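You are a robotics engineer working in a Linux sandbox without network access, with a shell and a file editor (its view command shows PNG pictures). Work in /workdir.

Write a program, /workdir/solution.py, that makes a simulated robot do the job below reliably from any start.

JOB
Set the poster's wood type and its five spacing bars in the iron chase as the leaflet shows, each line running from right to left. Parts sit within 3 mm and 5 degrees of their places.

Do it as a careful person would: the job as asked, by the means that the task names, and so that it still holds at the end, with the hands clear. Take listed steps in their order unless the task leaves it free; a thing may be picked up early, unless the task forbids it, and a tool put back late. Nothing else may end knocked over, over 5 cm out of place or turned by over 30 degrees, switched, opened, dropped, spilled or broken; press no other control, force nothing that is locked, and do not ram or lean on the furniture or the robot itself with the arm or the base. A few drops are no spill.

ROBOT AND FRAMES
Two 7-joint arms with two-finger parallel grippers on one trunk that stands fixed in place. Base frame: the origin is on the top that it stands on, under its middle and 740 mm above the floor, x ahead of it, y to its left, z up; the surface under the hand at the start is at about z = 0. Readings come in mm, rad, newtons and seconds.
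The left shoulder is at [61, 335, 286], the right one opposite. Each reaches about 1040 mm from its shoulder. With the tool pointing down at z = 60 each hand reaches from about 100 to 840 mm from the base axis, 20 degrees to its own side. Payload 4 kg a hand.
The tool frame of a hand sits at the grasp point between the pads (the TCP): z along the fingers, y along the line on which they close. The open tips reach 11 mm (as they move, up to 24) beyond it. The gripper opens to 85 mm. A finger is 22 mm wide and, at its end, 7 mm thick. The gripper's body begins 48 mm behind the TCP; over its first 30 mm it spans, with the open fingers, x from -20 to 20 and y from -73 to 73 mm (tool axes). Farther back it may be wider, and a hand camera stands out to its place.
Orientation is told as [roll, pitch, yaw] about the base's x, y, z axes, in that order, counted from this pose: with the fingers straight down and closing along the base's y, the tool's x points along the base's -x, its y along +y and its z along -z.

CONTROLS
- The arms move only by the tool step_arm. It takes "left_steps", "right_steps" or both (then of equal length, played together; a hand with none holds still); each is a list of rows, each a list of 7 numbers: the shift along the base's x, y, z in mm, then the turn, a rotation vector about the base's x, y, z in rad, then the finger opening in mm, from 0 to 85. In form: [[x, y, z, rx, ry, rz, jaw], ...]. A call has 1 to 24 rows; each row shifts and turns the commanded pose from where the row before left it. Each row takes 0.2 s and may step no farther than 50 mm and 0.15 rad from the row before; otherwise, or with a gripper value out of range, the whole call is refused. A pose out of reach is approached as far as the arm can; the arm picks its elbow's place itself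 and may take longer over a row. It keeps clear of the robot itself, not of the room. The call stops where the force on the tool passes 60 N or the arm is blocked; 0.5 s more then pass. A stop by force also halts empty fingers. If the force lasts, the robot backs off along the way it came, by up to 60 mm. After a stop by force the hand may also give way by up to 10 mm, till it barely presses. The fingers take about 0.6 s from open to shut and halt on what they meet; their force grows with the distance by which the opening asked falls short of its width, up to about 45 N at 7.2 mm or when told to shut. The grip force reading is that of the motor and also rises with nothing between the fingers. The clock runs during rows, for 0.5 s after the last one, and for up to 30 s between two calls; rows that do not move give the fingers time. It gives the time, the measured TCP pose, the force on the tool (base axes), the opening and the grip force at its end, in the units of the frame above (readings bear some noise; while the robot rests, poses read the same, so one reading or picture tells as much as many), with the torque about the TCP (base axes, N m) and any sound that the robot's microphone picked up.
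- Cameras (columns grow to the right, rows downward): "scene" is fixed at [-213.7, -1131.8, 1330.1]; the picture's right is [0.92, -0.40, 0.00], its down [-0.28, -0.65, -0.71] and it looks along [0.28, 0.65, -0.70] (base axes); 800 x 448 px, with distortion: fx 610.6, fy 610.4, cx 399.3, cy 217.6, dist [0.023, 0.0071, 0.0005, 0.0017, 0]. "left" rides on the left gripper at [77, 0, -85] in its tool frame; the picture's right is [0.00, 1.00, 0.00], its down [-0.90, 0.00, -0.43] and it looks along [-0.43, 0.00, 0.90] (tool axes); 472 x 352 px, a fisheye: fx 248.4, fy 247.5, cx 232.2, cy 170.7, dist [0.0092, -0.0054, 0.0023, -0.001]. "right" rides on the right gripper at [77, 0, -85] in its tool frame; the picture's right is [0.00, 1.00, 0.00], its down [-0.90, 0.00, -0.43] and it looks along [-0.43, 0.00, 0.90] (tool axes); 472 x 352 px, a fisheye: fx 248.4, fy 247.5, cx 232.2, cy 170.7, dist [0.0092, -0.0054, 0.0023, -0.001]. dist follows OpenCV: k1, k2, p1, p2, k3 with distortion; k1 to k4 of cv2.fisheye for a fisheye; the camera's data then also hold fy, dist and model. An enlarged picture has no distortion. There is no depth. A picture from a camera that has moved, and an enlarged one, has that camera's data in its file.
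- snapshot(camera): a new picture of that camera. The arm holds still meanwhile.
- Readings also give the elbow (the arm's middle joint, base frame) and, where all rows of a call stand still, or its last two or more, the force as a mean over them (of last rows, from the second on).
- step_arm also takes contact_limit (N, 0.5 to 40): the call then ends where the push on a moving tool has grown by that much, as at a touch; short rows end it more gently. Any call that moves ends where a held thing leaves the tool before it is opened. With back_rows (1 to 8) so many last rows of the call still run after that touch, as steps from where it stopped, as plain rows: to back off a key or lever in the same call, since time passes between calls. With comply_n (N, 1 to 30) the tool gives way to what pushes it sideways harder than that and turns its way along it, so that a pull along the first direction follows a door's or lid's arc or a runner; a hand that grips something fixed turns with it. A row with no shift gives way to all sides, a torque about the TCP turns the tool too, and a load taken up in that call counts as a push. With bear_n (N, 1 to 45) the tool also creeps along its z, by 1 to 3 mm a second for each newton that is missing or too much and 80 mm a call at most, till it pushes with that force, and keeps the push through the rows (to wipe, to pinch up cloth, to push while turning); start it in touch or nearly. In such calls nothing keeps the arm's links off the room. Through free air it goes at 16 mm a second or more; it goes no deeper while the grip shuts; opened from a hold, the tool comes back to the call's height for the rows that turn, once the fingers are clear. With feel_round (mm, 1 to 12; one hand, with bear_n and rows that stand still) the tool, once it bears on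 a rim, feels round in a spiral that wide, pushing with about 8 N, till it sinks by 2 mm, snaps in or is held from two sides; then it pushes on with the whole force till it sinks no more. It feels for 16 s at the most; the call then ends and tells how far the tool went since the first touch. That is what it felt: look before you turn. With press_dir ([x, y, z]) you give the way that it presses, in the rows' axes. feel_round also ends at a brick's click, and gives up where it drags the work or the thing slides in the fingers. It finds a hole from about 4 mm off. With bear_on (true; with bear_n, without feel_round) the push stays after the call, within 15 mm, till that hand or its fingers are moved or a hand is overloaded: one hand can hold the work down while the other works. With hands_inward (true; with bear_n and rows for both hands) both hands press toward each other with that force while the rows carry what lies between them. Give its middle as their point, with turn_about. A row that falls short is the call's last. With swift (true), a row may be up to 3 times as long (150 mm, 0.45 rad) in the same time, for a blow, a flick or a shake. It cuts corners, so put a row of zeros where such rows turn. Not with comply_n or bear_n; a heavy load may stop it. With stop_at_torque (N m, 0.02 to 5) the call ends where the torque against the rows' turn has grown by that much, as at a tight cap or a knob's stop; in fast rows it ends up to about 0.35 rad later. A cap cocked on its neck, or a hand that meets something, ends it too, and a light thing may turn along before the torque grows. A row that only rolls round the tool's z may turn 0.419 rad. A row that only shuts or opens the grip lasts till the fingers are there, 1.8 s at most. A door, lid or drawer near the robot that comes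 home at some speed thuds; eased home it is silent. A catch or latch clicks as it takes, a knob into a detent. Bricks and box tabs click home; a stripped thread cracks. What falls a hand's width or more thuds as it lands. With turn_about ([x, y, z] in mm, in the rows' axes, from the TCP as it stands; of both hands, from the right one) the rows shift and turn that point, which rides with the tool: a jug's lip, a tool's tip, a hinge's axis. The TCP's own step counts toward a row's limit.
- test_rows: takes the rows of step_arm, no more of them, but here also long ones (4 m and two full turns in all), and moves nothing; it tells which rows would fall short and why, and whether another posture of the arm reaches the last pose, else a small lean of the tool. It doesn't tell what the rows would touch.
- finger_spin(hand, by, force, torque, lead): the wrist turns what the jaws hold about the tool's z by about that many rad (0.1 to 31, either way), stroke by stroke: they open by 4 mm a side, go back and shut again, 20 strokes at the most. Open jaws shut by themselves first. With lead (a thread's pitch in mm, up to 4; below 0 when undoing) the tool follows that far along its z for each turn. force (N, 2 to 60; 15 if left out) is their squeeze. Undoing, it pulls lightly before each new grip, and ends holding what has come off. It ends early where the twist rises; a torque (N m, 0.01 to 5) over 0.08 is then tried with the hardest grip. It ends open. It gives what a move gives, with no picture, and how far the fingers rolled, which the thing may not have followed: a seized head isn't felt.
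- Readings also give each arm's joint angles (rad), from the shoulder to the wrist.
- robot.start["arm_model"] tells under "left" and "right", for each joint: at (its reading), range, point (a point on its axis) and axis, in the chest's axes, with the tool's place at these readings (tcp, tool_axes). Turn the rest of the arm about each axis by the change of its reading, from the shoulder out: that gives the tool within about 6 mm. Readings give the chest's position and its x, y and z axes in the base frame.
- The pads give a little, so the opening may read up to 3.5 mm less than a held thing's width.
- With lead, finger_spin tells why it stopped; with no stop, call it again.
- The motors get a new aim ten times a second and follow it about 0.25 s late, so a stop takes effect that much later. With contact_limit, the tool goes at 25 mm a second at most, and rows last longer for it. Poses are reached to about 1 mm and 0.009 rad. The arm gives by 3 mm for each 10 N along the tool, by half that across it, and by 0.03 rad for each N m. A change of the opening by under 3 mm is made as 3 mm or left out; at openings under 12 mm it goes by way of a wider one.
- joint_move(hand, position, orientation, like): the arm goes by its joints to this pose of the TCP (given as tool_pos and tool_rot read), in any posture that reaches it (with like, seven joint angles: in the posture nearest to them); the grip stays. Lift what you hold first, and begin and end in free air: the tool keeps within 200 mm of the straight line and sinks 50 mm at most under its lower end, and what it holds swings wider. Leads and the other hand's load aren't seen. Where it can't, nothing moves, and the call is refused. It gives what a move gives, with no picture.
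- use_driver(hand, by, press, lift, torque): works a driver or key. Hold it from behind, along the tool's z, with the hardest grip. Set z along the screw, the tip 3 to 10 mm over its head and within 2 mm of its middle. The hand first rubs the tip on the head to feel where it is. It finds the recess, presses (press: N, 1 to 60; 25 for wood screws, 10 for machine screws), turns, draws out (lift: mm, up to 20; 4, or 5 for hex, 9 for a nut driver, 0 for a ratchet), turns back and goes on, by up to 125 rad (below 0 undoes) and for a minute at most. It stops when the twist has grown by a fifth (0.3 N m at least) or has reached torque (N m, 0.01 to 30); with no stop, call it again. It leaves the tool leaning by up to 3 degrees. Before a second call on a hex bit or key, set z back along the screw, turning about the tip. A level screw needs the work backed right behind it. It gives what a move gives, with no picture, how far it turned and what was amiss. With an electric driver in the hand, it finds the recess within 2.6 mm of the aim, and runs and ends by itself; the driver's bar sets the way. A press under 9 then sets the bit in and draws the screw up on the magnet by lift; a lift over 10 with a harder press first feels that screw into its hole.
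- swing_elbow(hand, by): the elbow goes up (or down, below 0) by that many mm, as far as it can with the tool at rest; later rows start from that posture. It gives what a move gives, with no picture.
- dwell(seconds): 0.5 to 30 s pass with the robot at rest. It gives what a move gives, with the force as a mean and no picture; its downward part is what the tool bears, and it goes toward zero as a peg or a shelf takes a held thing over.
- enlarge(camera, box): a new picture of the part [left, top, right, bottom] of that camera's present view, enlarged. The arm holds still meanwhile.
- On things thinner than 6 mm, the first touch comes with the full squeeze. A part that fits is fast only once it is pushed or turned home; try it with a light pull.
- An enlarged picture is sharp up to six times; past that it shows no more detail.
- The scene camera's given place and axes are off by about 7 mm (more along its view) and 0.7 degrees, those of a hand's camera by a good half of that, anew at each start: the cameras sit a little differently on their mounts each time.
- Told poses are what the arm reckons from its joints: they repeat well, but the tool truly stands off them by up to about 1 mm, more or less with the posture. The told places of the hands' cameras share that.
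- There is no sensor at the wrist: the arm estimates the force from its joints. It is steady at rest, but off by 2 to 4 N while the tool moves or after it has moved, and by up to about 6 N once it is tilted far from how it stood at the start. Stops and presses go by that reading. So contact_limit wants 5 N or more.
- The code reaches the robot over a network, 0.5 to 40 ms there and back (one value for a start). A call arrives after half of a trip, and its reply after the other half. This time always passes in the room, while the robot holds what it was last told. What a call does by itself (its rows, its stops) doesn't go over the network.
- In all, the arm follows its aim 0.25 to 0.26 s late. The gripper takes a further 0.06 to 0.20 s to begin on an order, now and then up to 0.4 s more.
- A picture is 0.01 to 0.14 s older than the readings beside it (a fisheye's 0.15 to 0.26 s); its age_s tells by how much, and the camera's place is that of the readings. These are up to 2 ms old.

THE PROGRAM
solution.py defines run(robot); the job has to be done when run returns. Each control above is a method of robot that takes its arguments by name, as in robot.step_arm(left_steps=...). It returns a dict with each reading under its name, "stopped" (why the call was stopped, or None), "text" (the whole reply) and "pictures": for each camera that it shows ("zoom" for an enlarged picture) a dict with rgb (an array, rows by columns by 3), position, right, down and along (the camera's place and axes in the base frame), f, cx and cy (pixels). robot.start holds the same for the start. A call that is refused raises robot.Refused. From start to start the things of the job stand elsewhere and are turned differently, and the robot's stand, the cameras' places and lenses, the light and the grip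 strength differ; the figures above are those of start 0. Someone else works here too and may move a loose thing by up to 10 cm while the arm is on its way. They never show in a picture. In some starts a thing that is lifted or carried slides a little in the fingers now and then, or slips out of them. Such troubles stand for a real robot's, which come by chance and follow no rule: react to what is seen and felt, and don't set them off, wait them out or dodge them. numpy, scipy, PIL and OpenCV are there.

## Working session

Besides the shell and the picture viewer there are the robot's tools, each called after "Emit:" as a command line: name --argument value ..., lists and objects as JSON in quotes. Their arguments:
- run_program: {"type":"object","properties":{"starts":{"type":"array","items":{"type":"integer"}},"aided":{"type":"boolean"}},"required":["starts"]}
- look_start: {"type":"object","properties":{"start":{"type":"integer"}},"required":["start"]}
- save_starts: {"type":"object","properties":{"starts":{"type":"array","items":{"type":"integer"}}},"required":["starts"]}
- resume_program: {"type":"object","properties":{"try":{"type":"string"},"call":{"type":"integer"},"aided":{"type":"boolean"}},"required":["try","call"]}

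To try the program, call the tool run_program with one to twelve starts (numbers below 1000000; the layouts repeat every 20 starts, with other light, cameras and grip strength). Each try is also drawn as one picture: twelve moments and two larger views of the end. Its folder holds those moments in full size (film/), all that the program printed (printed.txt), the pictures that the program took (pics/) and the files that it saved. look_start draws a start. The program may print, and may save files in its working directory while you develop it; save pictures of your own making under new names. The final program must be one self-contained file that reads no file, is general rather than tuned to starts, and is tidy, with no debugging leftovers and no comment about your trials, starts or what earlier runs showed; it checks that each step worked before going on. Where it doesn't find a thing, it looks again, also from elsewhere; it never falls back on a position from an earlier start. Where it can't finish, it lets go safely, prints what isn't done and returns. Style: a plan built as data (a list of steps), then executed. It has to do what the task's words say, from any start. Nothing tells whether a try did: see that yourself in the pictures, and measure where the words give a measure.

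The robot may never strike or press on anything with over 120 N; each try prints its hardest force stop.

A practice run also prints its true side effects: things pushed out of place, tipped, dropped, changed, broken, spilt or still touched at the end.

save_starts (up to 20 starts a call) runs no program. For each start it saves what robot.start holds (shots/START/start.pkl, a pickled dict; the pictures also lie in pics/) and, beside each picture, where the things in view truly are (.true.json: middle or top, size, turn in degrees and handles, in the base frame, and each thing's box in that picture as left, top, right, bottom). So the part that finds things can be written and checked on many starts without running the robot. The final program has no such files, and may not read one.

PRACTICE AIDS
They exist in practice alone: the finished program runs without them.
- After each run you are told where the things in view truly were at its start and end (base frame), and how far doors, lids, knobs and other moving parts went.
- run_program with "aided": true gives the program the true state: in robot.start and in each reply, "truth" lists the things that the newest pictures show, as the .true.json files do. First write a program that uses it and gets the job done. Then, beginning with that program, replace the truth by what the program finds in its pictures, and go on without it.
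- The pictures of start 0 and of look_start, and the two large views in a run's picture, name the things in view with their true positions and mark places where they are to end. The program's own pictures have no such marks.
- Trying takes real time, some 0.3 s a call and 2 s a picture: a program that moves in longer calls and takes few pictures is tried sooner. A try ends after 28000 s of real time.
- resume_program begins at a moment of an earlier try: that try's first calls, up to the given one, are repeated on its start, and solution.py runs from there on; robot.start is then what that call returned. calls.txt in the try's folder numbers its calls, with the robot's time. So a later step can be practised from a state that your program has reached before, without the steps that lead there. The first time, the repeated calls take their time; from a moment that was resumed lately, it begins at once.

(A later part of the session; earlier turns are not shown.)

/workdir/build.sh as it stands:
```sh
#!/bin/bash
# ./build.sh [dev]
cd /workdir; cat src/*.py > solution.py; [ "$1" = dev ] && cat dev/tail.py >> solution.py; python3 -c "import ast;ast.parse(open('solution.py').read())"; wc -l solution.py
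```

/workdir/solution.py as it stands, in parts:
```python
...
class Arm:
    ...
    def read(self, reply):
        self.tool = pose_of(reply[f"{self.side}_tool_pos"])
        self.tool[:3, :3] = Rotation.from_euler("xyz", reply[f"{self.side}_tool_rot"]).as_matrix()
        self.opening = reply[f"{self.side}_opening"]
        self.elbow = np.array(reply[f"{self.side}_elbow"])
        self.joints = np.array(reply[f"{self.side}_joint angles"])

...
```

Emit:
run_program --starts '[51,52,53,54,55,56,57,58]'

```text
start 51: the program ran to its end; ended at 1634 s after 981 calls; force stops 0; side effects: none; picture: runs/043_start51/film.png
truly, at the start (base frame, mm): iron type chase middle [260.0, 128.0, 23.0], turned -90.0 degrees; short spacing bar middle [285.0, 296.0, 20.0], turned -90.0 degrees; short spacing bar middle [285.0, -152.0, 20.0], turned -90.0 degrees; long spacing bar middle [385.0, 128.0, 20.0], turned -90.0 degrees; long spacing bar middle [433.0, 128.0, 20.0], turned -90.0 degrees; long spacing bar middle [180.0, -272.0, 20.0], turned -90.0 degrees; letter a block middle [250.0, -285.0, 24.0], turned -90.0 degrees; letter t block middle [327.0, 431.0, 24.0], turned -90.0 degrees; letter e block middle [327.0, 363.0, 24.0], turned -90.0 degrees; letter l block middle [250.0, -217.0, 24.0], turned -90.0 degrees; letter i block middle [404.0, -285.0, 24.0], turned -90.0 degrees; letter e block middle [250.0, 431.0, 24.0], turned -90.0 degrees; letter r block middle [250.0, 363.0, 24.0], turned -90.0 degrees; letter o block middle [327.0, -217.0, 24.0], turned -90.0 degrees; letter u block middle [404.0, 363.0, 24.0], turned -90.0 degrees; letter v block middle [250.0, -353.0, 24.0], turned -90.0 degrees
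truly, at the end (base frame, mm): iron type chase middle [260.0, 128.0, 23.0], turned -90.0 degrees; short spacing bar middle [260.0, 228.0, 25.0], turned -90.0 degrees; short spacing bar middle [260.0, 27.0, 25.0], turned -90.0 degrees; long spacing bar middle [322.0, 128.0, 25.0], turned -90.0 degrees; long spacing bar middle [261.0, 128.0, 25.0], turned -90.0 degrees; long spacing bar middle [199.0, 128.0, 25.0], turned -90.0 degrees; letter a block middle [291.0, 52.0, 29.0], turned -90.0 degrees; letter t block middle [291.0, 83.0, 29.0], turned -90.0 degrees; letter e block middle [291.0, 177.0, 29.0], turned -90.0 degrees; letter l block middle [291.0, 135.0, 29.0], turned -90.0 degrees; letter i block middle [291.0, 156.0, 29.0], turned -90.0 degrees; letter e block middle [230.0, 138.0, 29.0], turned -90.0 degrees; letter r block middle [229.0, 166.0, 29.0], turned -90.0 degrees; letter o block middle [229.0, 50.0, 29.0], turned -90.0 degrees; letter u block middle [230.0, 79.0, 29.0], turned -90.0 degrees; letter v block middle [230.0, 109.0, 29.0], turned -90.0 degrees
long bar at (0, -61): a finger met something beside the long bar
long bar at (0, -61): the long bar slipped out of the fingers
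long bar at (0, -61): the long bar slipped out of the fingers
E at (18, 31): the E slipped out of the fingers
E at (18, 31): the E slipped out of the fingers
E at (18, 31): the E slipped out of the fingers
E at (18, 31): the E slipped out of the fingers
All parts are set.

start 52: the program ran to its end; ended at 1492 s after 911 calls; force stops 0; side effects: none; picture: runs/043_start52/film.png
truly, at the start (base frame, mm): iron type chase middle [259.0, 131.0, 23.0], turned -90.0 degrees; short spacing bar middle [285.0, 299.0, 20.0], turned -90.0 degrees; short spacing bar middle [283.0, -149.0, 20.0], turned -90.0 degrees; long spacing bar middle [384.0, 130.0, 20.0], turned -90.0 degrees; long spacing bar middle [432.0, 130.0, 20.0], turned -90.0 degrees; long spacing bar middle [177.0, -269.0, 20.0], turned -90.0 degrees; letter a block middle [247.0, -282.0, 24.0], turned -90.0 degrees; letter t block middle [328.0, 434.0, 24.0], turned -90.0 degrees; letter e block middle [327.0, 366.0, 24.0], turned -90.0 degrees; letter l block middle [248.0, -214.0, 24.0], turned -90.0 degrees; letter i block middle [401.0, -283.0, 24.0], turned -90.0 degrees; letter e block middle [251.0, 434.0, 24.0], turned -90.0 degrees; letter r block middle [250.0, 366.0, 24.0], turned -90.0 degrees; letter o block middle [325.0, -214.0, 24.0], turned -90.0 degrees; letter u block middle [404.0, 365.0, 24.0], turned -90.0 degrees; letter v block middle [247.0, -350.0, 24.0], turned -90.0 degrees
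truly, at the end (base frame, mm): iron type chase middle [259.0, 131.0, 23.0], turned -90.0 degrees; short spacing bar middle [260.0, 231.0, 25.0], turned -90.0 degrees; short spacing bar middle [259.0, 30.0, 25.0], turned -90.0 degrees; long spacing bar middle [321.0, 131.0, 25.0], turned -90.0 degrees; long spacing bar middle [198.0, 131.0, 25.0], turned -90.0 degrees; long spacing bar middle [260.0, 131.0, 25.0], turned -90.0 degrees; letter a block middle [290.0, 55.0, 29.0], turned -90.0 degrees; letter t block middle [290.0, 86.0, 29.0], turned -90.0 degrees; letter e block middle [290.0, 112.0, 29.0], turned -90.0 degrees; letter l block middle [290.0, 138.0, 29.0], turned -90.0 degrees; letter i block middle [291.0, 158.0, 29.0], turned -90.0 degrees; letter e block middle [229.0, 141.0, 29.0], turned -90.0 degrees; letter r block middle [230.0, 169.0, 29.0], turned -90.0 degrees; letter o block middle [228.0, 54.0, 29.0], turned -90.0 degrees; letter u block middle [228.0, 83.0, 29.0], turned -91.0 degrees; letter v block middle [229.0, 113.0, 29.0], turned -90.0 degrees
short bar at (100, 0): the left arm didn't get there: it fell short
R at (-78, 31): the R slipped out of the fingers
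R at (-78, 31): the R slipped out of the fingers
long bar at (0, 0): the long bar slipped out of the fingers
V at (18, -31): the V slipped out of the fingers
V at (18, -31): the V slipped out of the fingers
All parts are set.

start 53: the program ran to its end; ended at 1209 s after 769 calls; force stops 0; side effects: none; picture: runs/043_start53/film.png
truly, at the start (base frame, mm): iron type chase middle [260.0, 128.0, 23.0], turned -90.0 degrees; short spacing bar middle [285.0, 296.0, 20.0], turned -90.0 degrees; short spacing bar middle [285.0, -152.0, 20.0], turned -90.0 degrees; long spacing bar middle [385.0, 128.0, 20.0], turned -90.0 degrees; long spacing bar middle [433.0, 128.0, 20.0], turned -90.0 degrees; long spacing bar middle [180.0, -272.0, 20.0], turned -90.0 degrees; letter a block middle [250.0, -285.0, 24.0], turned -90.0 degrees; letter t block middle [327.0, 431.0, 24.0], turned -90.0 degrees; letter e block middle [327.0, 363.0, 24.0], turned -90.0 degrees; letter l block middle [250.0, -217.0, 24.0], turned -90.0 degrees; letter i block middle [404.0, -285.0, 24.0], turned -90.0 degrees; letter e block middle [250.0, 431.0, 24.0], turned -90.0 degrees; letter r block middle [250.0, 363.0, 24.0], turned -90.0 degrees; letter o block middle [327.0, -217.0, 24.0], turned -90.0 degrees; letter u block middle [404.0, 363.0, 24.0], turned -90.0 degrees; letter v block middle [250.0, -353.0, 24.0], turned -90.0 degrees
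truly, at the end (base frame, mm): iron type chase middle [260.0, 128.0, 23.0], turned -90.0 degrees; short spacing bar middle [260.0, 228.0, 25.0], turned -90.0 degrees; short spacing bar middle [260.0, 27.0, 25.0], turned -90.0 degrees; long spacing bar middle [322.0, 128.0, 25.0], turned -90.0 degrees; long spacing bar middle [198.0, 128.0, 25.0], turned -90.0 degrees; long spacing bar middle [261.0, 128.0, 25.0], turned -90.0 degrees; letter a block middle [291.0, 52.0, 29.0], turned -90.0 degrees; letter t block middle [291.0, 83.0, 29.0], turned -90.0 degrees; letter e block middle [291.0, 109.0, 29.0], turned -90.0 degrees; letter l block middle [291.0, 135.0, 29.0], turned -90.0 degrees; letter i block middle [291.0, 155.0, 29.0], turned -90.0 degrees; letter e block middle [229.0, 137.0, 29.0], turned -90.0 degrees; letter r block middle [229.0, 165.0, 29.0], turned -90.0 degrees; letter o block middle [229.0, 50.0, 29.0], turned -90.0 degrees; letter u block middle [230.0, 79.0, 29.0], turned -90.0 degrees; letter v block middle [230.0, 109.0, 29.0], turned -90.0 degrees
long bar at (0, -61): the long bar slipped out of the fingers
long bar at (0, -61): the long bar slipped out of the fingers
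E at (-11, -31): the E slipped out of the fingers
E at (-11, -31): the E slipped out of the fingers
All parts are set.

start 54: the program ran to its end; ended at 1692 s after 1009 calls; force stops 0; side effects: none; picture: runs/043_start54/film.png
truly, at the start (base frame, mm): iron type chase middle [260.0, 128.0, 23.0], turned -90.0 degrees; short spacing bar middle [285.0, 296.0, 20.0], turned -90.0 degrees; short spacing bar middle [285.0, -152.0, 20.0], turned -90.0 degrees; long spacing bar middle [385.0, 128.0, 20.0], turned -90.0 degrees; long spacing bar middle [433.0, 128.0, 20.0], turned -90.0 degrees; long spacing bar middle [180.0, -272.0, 20.0], turned -90.0 degrees; letter a block middle [250.0, -285.0, 24.0], turned -90.0 degrees; letter t block middle [327.0, 431.0, 24.0], turned -90.0 degrees; letter e block middle [327.0, 363.0, 24.0], turned -90.0 degrees; letter l block middle [250.0, -217.0, 24.0], turned -90.0 degrees; letter i block middle [404.0, -285.0, 24.0], turned -90.0 degrees; letter e block middle [250.0, 431.0, 24.0], turned -90.0 degrees; letter r block middle [250.0, 363.0, 24.0], turned -90.0 degrees; letter o block middle [327.0, -217.0, 24.0], turned -90.0 degrees; letter u block middle [404.0, 363.0, 24.0], turned -90.0 degrees; letter v block middle [250.0, -353.0, 24.0], turned -90.0 degrees
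truly, at the end (base frame, mm): iron type chase middle [260.0, 128.0, 23.0], turned -90.0 degrees; short spacing bar middle [260.0, 228.0, 25.0], turned -90.0 degrees; short spacing bar middle [260.0, 27.0, 25.0], turned -90.0 degrees; long spacing bar middle [322.0, 128.0, 25.0], turned -90.0 degrees; long spacing bar middle [199.0, 128.0, 25.0], turned -90.0 degrees; long spacing bar middle [261.0, 128.0, 25.0], turned -90.0 degrees; letter a block middle [291.0, 53.0, 29.0], turned -90.0 degrees; letter t block middle [291.0, 83.0, 29.0], turned -90.0 degrees; letter e block middle [291.0, 110.0, 29.0], turned -90.0 degrees; letter l block middle [291.0, 136.0, 29.0], turned -90.0 degrees; letter i block middle [291.0, 157.0, 29.0], turned -90.0 degrees; letter e block middle [229.0, 139.0, 29.0], turned -90.0 degrees; letter r block middle [229.0, 166.0, 29.0], turned -90.0 degrees; letter o block middle [229.0, 51.0, 29.0], turned -90.0 degrees; letter u block middle [230.0, 80.0, 29.0], turned -90.0 degrees; letter v block middle [230.0, 110.0, 29.0], turned -90.0 degrees
short bar at (100, 0): the short bar slipped out of the fingers
long bar at (0, 61): the long bar slipped out of the fingers
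E at (18, 31): the E slipped out of the fingers
E at (18, 31): the E slipped out of the fingers
long bar at (0, 0): the long bar slipped out of the fingers
long bar at (0, 0): the long bar slipped out of the fingers
E at (-11, -31): the E slipped out of the fingers
All parts are set.

start 55: the program ran to its end; ended at 1445 s after 874 calls; force stops 0; side effects: none; picture: runs/043_start55/film.png
truly, at the start (base frame, mm): iron type chase middle [260.0, 128.0, 23.0], turned -90.0 degrees; short spacing bar middle [285.0, 296.0, 20.0], turned -90.0 degrees; short spacing bar middle [285.0, -152.0, 20.0], turned -90.0 degrees; long spacing bar middle [385.0, 128.0, 20.0], turned -90.0 degrees; long spacing bar middle [433.0, 128.0, 20.0], turned -90.0 degrees; long spacing bar middle [180.0, -272.0, 20.0], turned -90.0 degrees; letter a block middle [250.0, -285.0, 24.0], turned -90.0 degrees; letter t block middle [327.0, 431.0, 24.0], turned -90.0 degrees; letter e block middle [327.0, 363.0, 24.0], turned -90.0 degrees; letter l block middle [250.0, -217.0, 24.0], turned -90.0 degrees; letter i block middle [404.0, -285.0, 24.0], turned -90.0 degrees; letter e block middle [250.0, 431.0, 24.0], turned -90.0 degrees; letter r block middle [250.0, 363.0, 24.0], turned -90.0 degrees; letter o block middle [327.0, -217.0, 24.0], turned -90.0 degrees; letter u block middle [404.0, 363.0, 24.0], turned -90.0 degrees; letter v block middle [250.0, -353.0, 24.0], turned -90.0 degrees
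truly, at the end (base frame, mm): iron type chase middle [260.0, 128.0, 23.0], turned -90.0 degrees; short spacing bar middle [260.0, 228.0, 25.0], turned -90.0 degrees; short spacing bar middle [260.0, 27.0, 25.0], turned -90.0 degrees; long spacing bar middle [322.0, 128.0, 25.0], turned -90.0 degrees; long spacing bar middle [198.0, 128.0, 25.0], turned -90.0 degrees; long spacing bar middle [261.0, 128.0, 25.0], turned -90.0 degrees; letter a block middle [291.0, 52.0, 29.0], turned -90.0 degrees; letter t block middle [291.0, 83.0, 29.0], turned -90.0 degrees; letter e block middle [291.0, 109.0, 29.0], turned -90.0 degrees; letter l block middle [291.0, 135.0, 29.0], turned -90.0 degrees; letter i block middle [291.0, 156.0, 29.0], turned -90.0 degrees; letter e block middle [229.0, 138.0, 29.0], turned -90.0 degrees; letter r block middle [230.0, 166.0, 29.0], turned -90.0 degrees; letter o block middle [230.0, 51.0, 29.0], turned -90.0 degrees; letter u block middle [230.0, 80.0, 29.0], turned -90.0 degrees; letter v block middle [230.0, 110.0, 29.0], turned -90.0 degrees
short bar at (-100, 0): the short bar slipped out of the fingers
short bar at (-100, 0): the short bar slipped out of the fingers
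short bar at (-100, 0): the short bar slipped out of the fingers
short bar at (-100, 0): the short bar slipped out of the fingers
short bar at (-100, 0): the short bar slipped out of the fingers
A at (75, 31): the A slipped out of the fingers
All parts are set.

start 56: the program ran to its end; ended at 2015 s after 1165 calls; force stops 0; side effects: none; picture: runs/043_start56/film.png
truly, at the start (base frame, mm): iron type chase middle [260.0, 128.0, 23.0], turned -90.0 degrees; short spacing bar middle [285.0, 296.0, 20.0], turned -90.0 degrees; short spacing bar middle [285.0, -152.0, 20.0], turned -90.0 degrees; long spacing bar middle [385.0, 128.0, 20.0], turned -90.0 degrees; long spacing bar middle [433.0, 128.0, 20.0], turned -90.0 degrees; long spacing bar middle [180.0, -272.0, 20.0], turned -90.0 degrees; letter a block middle [250.0, -285.0, 24.0], turned -90.0 degrees; letter t block middle [327.0, 431.0, 24.0], turned -90.0 degrees; letter e block middle [327.0, 363.0, 24.0], turned -90.0 degrees; letter l block middle [250.0, -217.0, 24.0], turned -90.0 degrees; letter i block middle [404.0, -285.0, 24.0], turned -90.0 degrees; letter e block middle [250.0, 431.0, 24.0], turned -90.0 degrees; letter r block middle [250.0, 363.0, 24.0], turned -90.0 degrees; letter o block middle [327.0, -217.0, 24.0], turned -90.0 degrees; letter u block middle [404.0, 363.0, 24.0], turned -90.0 degrees; letter v block middle [250.0, -353.0, 24.0], turned -90.0 degrees
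truly, at the end (base frame, mm): iron type chase middle [260.0, 128.0, 23.0], turned -90.0 degrees; short spacing bar middle [260.0, 228.0, 25.0], turned -90.0 degrees; short spacing bar middle [260.0, 27.0, 25.0], turned -90.0 degrees; long spacing bar middle [322.0, 128.0, 25.0], turned -90.0 degrees; long spacing bar middle [199.0, 128.0, 25.0], turned -90.0 degrees; long spacing bar middle [261.0, 128.0, 25.0], turned -90.0 degrees; letter a block middle [291.0, 52.0, 29.0], turned -90.0 degrees; letter t block middle [291.0, 83.0, 29.0], turned -90.0 degrees; letter e block middle [291.0, 110.0, 29.0], turned -90.0 degrees; letter l block middle [291.0, 135.0, 29.0], turned -90.0 degrees; letter i block middle [291.0, 156.0, 29.0], turned -90.0 degrees; letter e block middle [230.0, 139.0, 29.0], turned -90.0 degrees; letter r block middle [230.0, 166.0, 29.0], turned -90.0 degrees; letter o block middle [229.0, 51.0, 29.0], turned -90.0 degrees; letter u block middle [230.0, 81.0, 29.0], turned -90.0 degrees; letter v block middle [229.0, 110.0, 29.0], turned -90.0 degrees
long bar at (0, 61): the long bar slipped out of the fingers
A at (75, 31): the fingers didn't close on the A as planned
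R at (-78, 31): the R slipped out of the fingers
U at (48, -31): the U slipped out of the fingers
V at (18, -31): the V slipped out of the fingers
E at (-11, -31): the E slipped out of the fingers
E at (-11, -31): the E slipped out of the fingers
All parts are set.

start 57: the program ran to its end; ended at 1574 s after 938 calls; force stops 0; side effects: none; picture: runs/043_start57/film.png
truly, at the start (base frame, mm): iron type chase middle [260.0, 128.0, 23.0], turned -90.0 degrees; short spacing bar middle [285.0, 296.0, 20.0], turned -90.0 degrees; short spacing bar middle [285.0, -152.0, 20.0], turned -90.0 degrees; long spacing bar middle [385.0, 128.0, 20.0], turned -90.0 degrees; long spacing bar middle [433.0, 128.0, 20.0], turned -90.0 degrees; long spacing bar middle [180.0, -272.0, 20.0], turned -90.0 degrees; letter a block middle [250.0, -285.0, 24.0], turned -90.0 degrees; letter t block middle [327.0, 431.0, 24.0], turned -90.0 degrees; letter e block middle [327.0, 363.0, 24.0], turned -90.0 degrees; letter l block middle [250.0, -217.0, 24.0], turned -90.0 degrees; letter i block middle [404.0, -285.0, 24.0], turned -90.0 degrees; letter e block middle [250.0, 431.0, 24.0], turned -90.0 degrees; letter r block middle [250.0, 363.0, 24.0], turned -90.0 degrees; letter o block middle [327.0, -217.0, 24.0], turned -90.0 degrees; letter u block middle [404.0, 363.0, 24.0], turned -90.0 degrees; letter v block middle [250.0, -353.0, 24.0], turned -90.0 degrees
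truly, at the end (base frame, mm): iron type chase middle [260.0, 128.0, 23.0], turned -90.0 degrees; short spacing bar middle [260.0, 228.0, 25.0], turned -90.0 degrees; short spacing bar middle [260.0, 27.0, 25.0], turned -90.0 degrees; long spacing bar middle [322.0, 128.0, 25.0], turned -90.0 degrees; long spacing bar middle [199.0, 128.0, 25.0], turned -90.0 degrees; long spacing bar middle [261.0, 128.0, 25.0], turned -90.0 degrees; letter a block middle [291.0, 53.0, 29.0], turned -90.0 degrees; letter t block middle [291.0, 83.0, 29.0], turned -90.0 degrees; letter e block middle [291.0, 110.0, 29.0], turned -90.0 degrees; letter l block middle [291.0, 135.0, 29.0], turned -90.0 degrees; letter i block middle [291.0, 156.0, 29.0], turned -90.0 degrees; letter e block middle [229.0, 138.0, 29.0], turned -90.0 degrees; letter r block middle [230.0, 165.0, 29.0], turned -90.0 degrees; letter o block middle [229.0, 51.0, 29.0], turned -90.0 degrees; letter u block middle [230.0, 80.0, 29.0], turned -90.0 degrees; letter v block middle [229.0, 109.0, 29.0], turned -90.0 degrees
short bar at (100, 0): the short bar slipped out of the fingers
long bar at (0, 61): the long bar slipped out of the fingers
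T at (44, 31): the T slipped out of the fingers
T at (44, 31): the T slipped out of the fingers
E at (18, 31): the E slipped out of the fingers
E at (18, 31): the E slipped out of the fingers
All parts are set.

start 58: the program ran to its end; ended at 1997 s after 1177 calls; force stops 0; side effects: none; picture: runs/043_start58/film.png
truly, at the start (base frame, mm): iron type chase middle [260.0, 128.0, 23.0], turned -90.0 degrees; short spacing bar middle [285.0, 296.0, 20.0], turned -90.0 degrees; short spacing bar middle [285.0, -152.0, 20.0], turned -90.0 degrees; long spacing bar middle [385.0, 128.0, 20.0], turned -90.0 degrees; long spacing bar middle [433.0, 128.0, 20.0], turned -90.0 degrees; long spacing bar middle [180.0, -272.0, 20.0], turned -90.0 degrees; letter a block middle [250.0, -285.0, 24.0], turned -90.0 degrees; letter t block middle [327.0, 431.0, 24.0], turned -90.0 degrees; letter e block middle [327.0, 363.0, 24.0], turned -90.0 degrees; letter l block middle [250.0, -217.0, 24.0], turned -90.0 degrees; letter i block middle [404.0, -285.0, 24.0], turned -90.0 degrees; letter e block middle [250.0, 431.0, 24.0], turned -90.0 degrees; letter r block middle [250.0, 363.0, 24.0], turned -90.0 degrees; letter o block middle [327.0, -217.0, 24.0], turned -90.0 degrees; letter u block middle [404.0, 363.0, 24.0], turned -90.0 degrees; letter v block middle [250.0, -353.0, 24.0], turned -90.0 degrees
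truly, at the end (base frame, mm): iron type chase middle [260.0, 128.0, 23.0], turned -90.0 degrees; short spacing bar middle [260.0, 228.0, 25.0], turned -90.0 degrees; short spacing bar middle [260.0, 27.0, 25.0], turned -90.0 degrees; long spacing bar middle [322.0, 128.0, 25.0], turned -90.0 degrees; long spacing bar middle [199.0, 128.0, 25.0], turned -90.0 degrees; long spacing bar middle [261.0, 128.0, 25.0], turned -90.0 degrees; letter a block middle [291.0, 52.0, 29.0], turned -90.0 degrees; letter t block middle [291.0, 83.0, 29.0], turned -90.0 degrees; letter e block middle [291.0, 177.0, 29.0], turned -90.0 degrees; letter l block middle [291.0, 135.0, 29.0], turned -90.0 degrees; letter i block middle [291.0, 156.0, 29.0], turned -90.0 degrees; letter e block middle [229.0, 138.0, 29.0], turned -90.0 degrees; letter r block middle [229.0, 165.0, 29.0], turned -90.0 degrees; letter o block middle [229.0, 50.0, 29.0], turned -90.0 degrees; letter u block middle [230.0, 80.0, 29.0], turned -90.0 degrees; letter v block middle [230.0, 109.0, 29.0], turned -90.0 degrees
long bar at (0, -61): the long bar slipped out of the fingers
long bar at (0, -61): the long bar slipped out of the fingers
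T at (44, 31): the T slipped out of the fingers
E at (18, 31): the E slipped out of the fingers
L at (-8, 31): the fingers didn't close on the L as planned
E at (-50, 31): the E slipped out of the fingers
R at (-78, 31): the R slipped out of the fingers
All parts are set.
```

```bash
cd /workdir && ./build.sh && wc -l solution.py && python3 -c "import ast;ast.parse(open('solution.py').read())" && grep -n "_SEED\|dev\.\|DEV\|pickle\|open(" solution.py | head; ls
```

```text
1954 solution.py
1954 solution.py
build.sh
dev
pics
runs
shots
solution.py
src
start0
```

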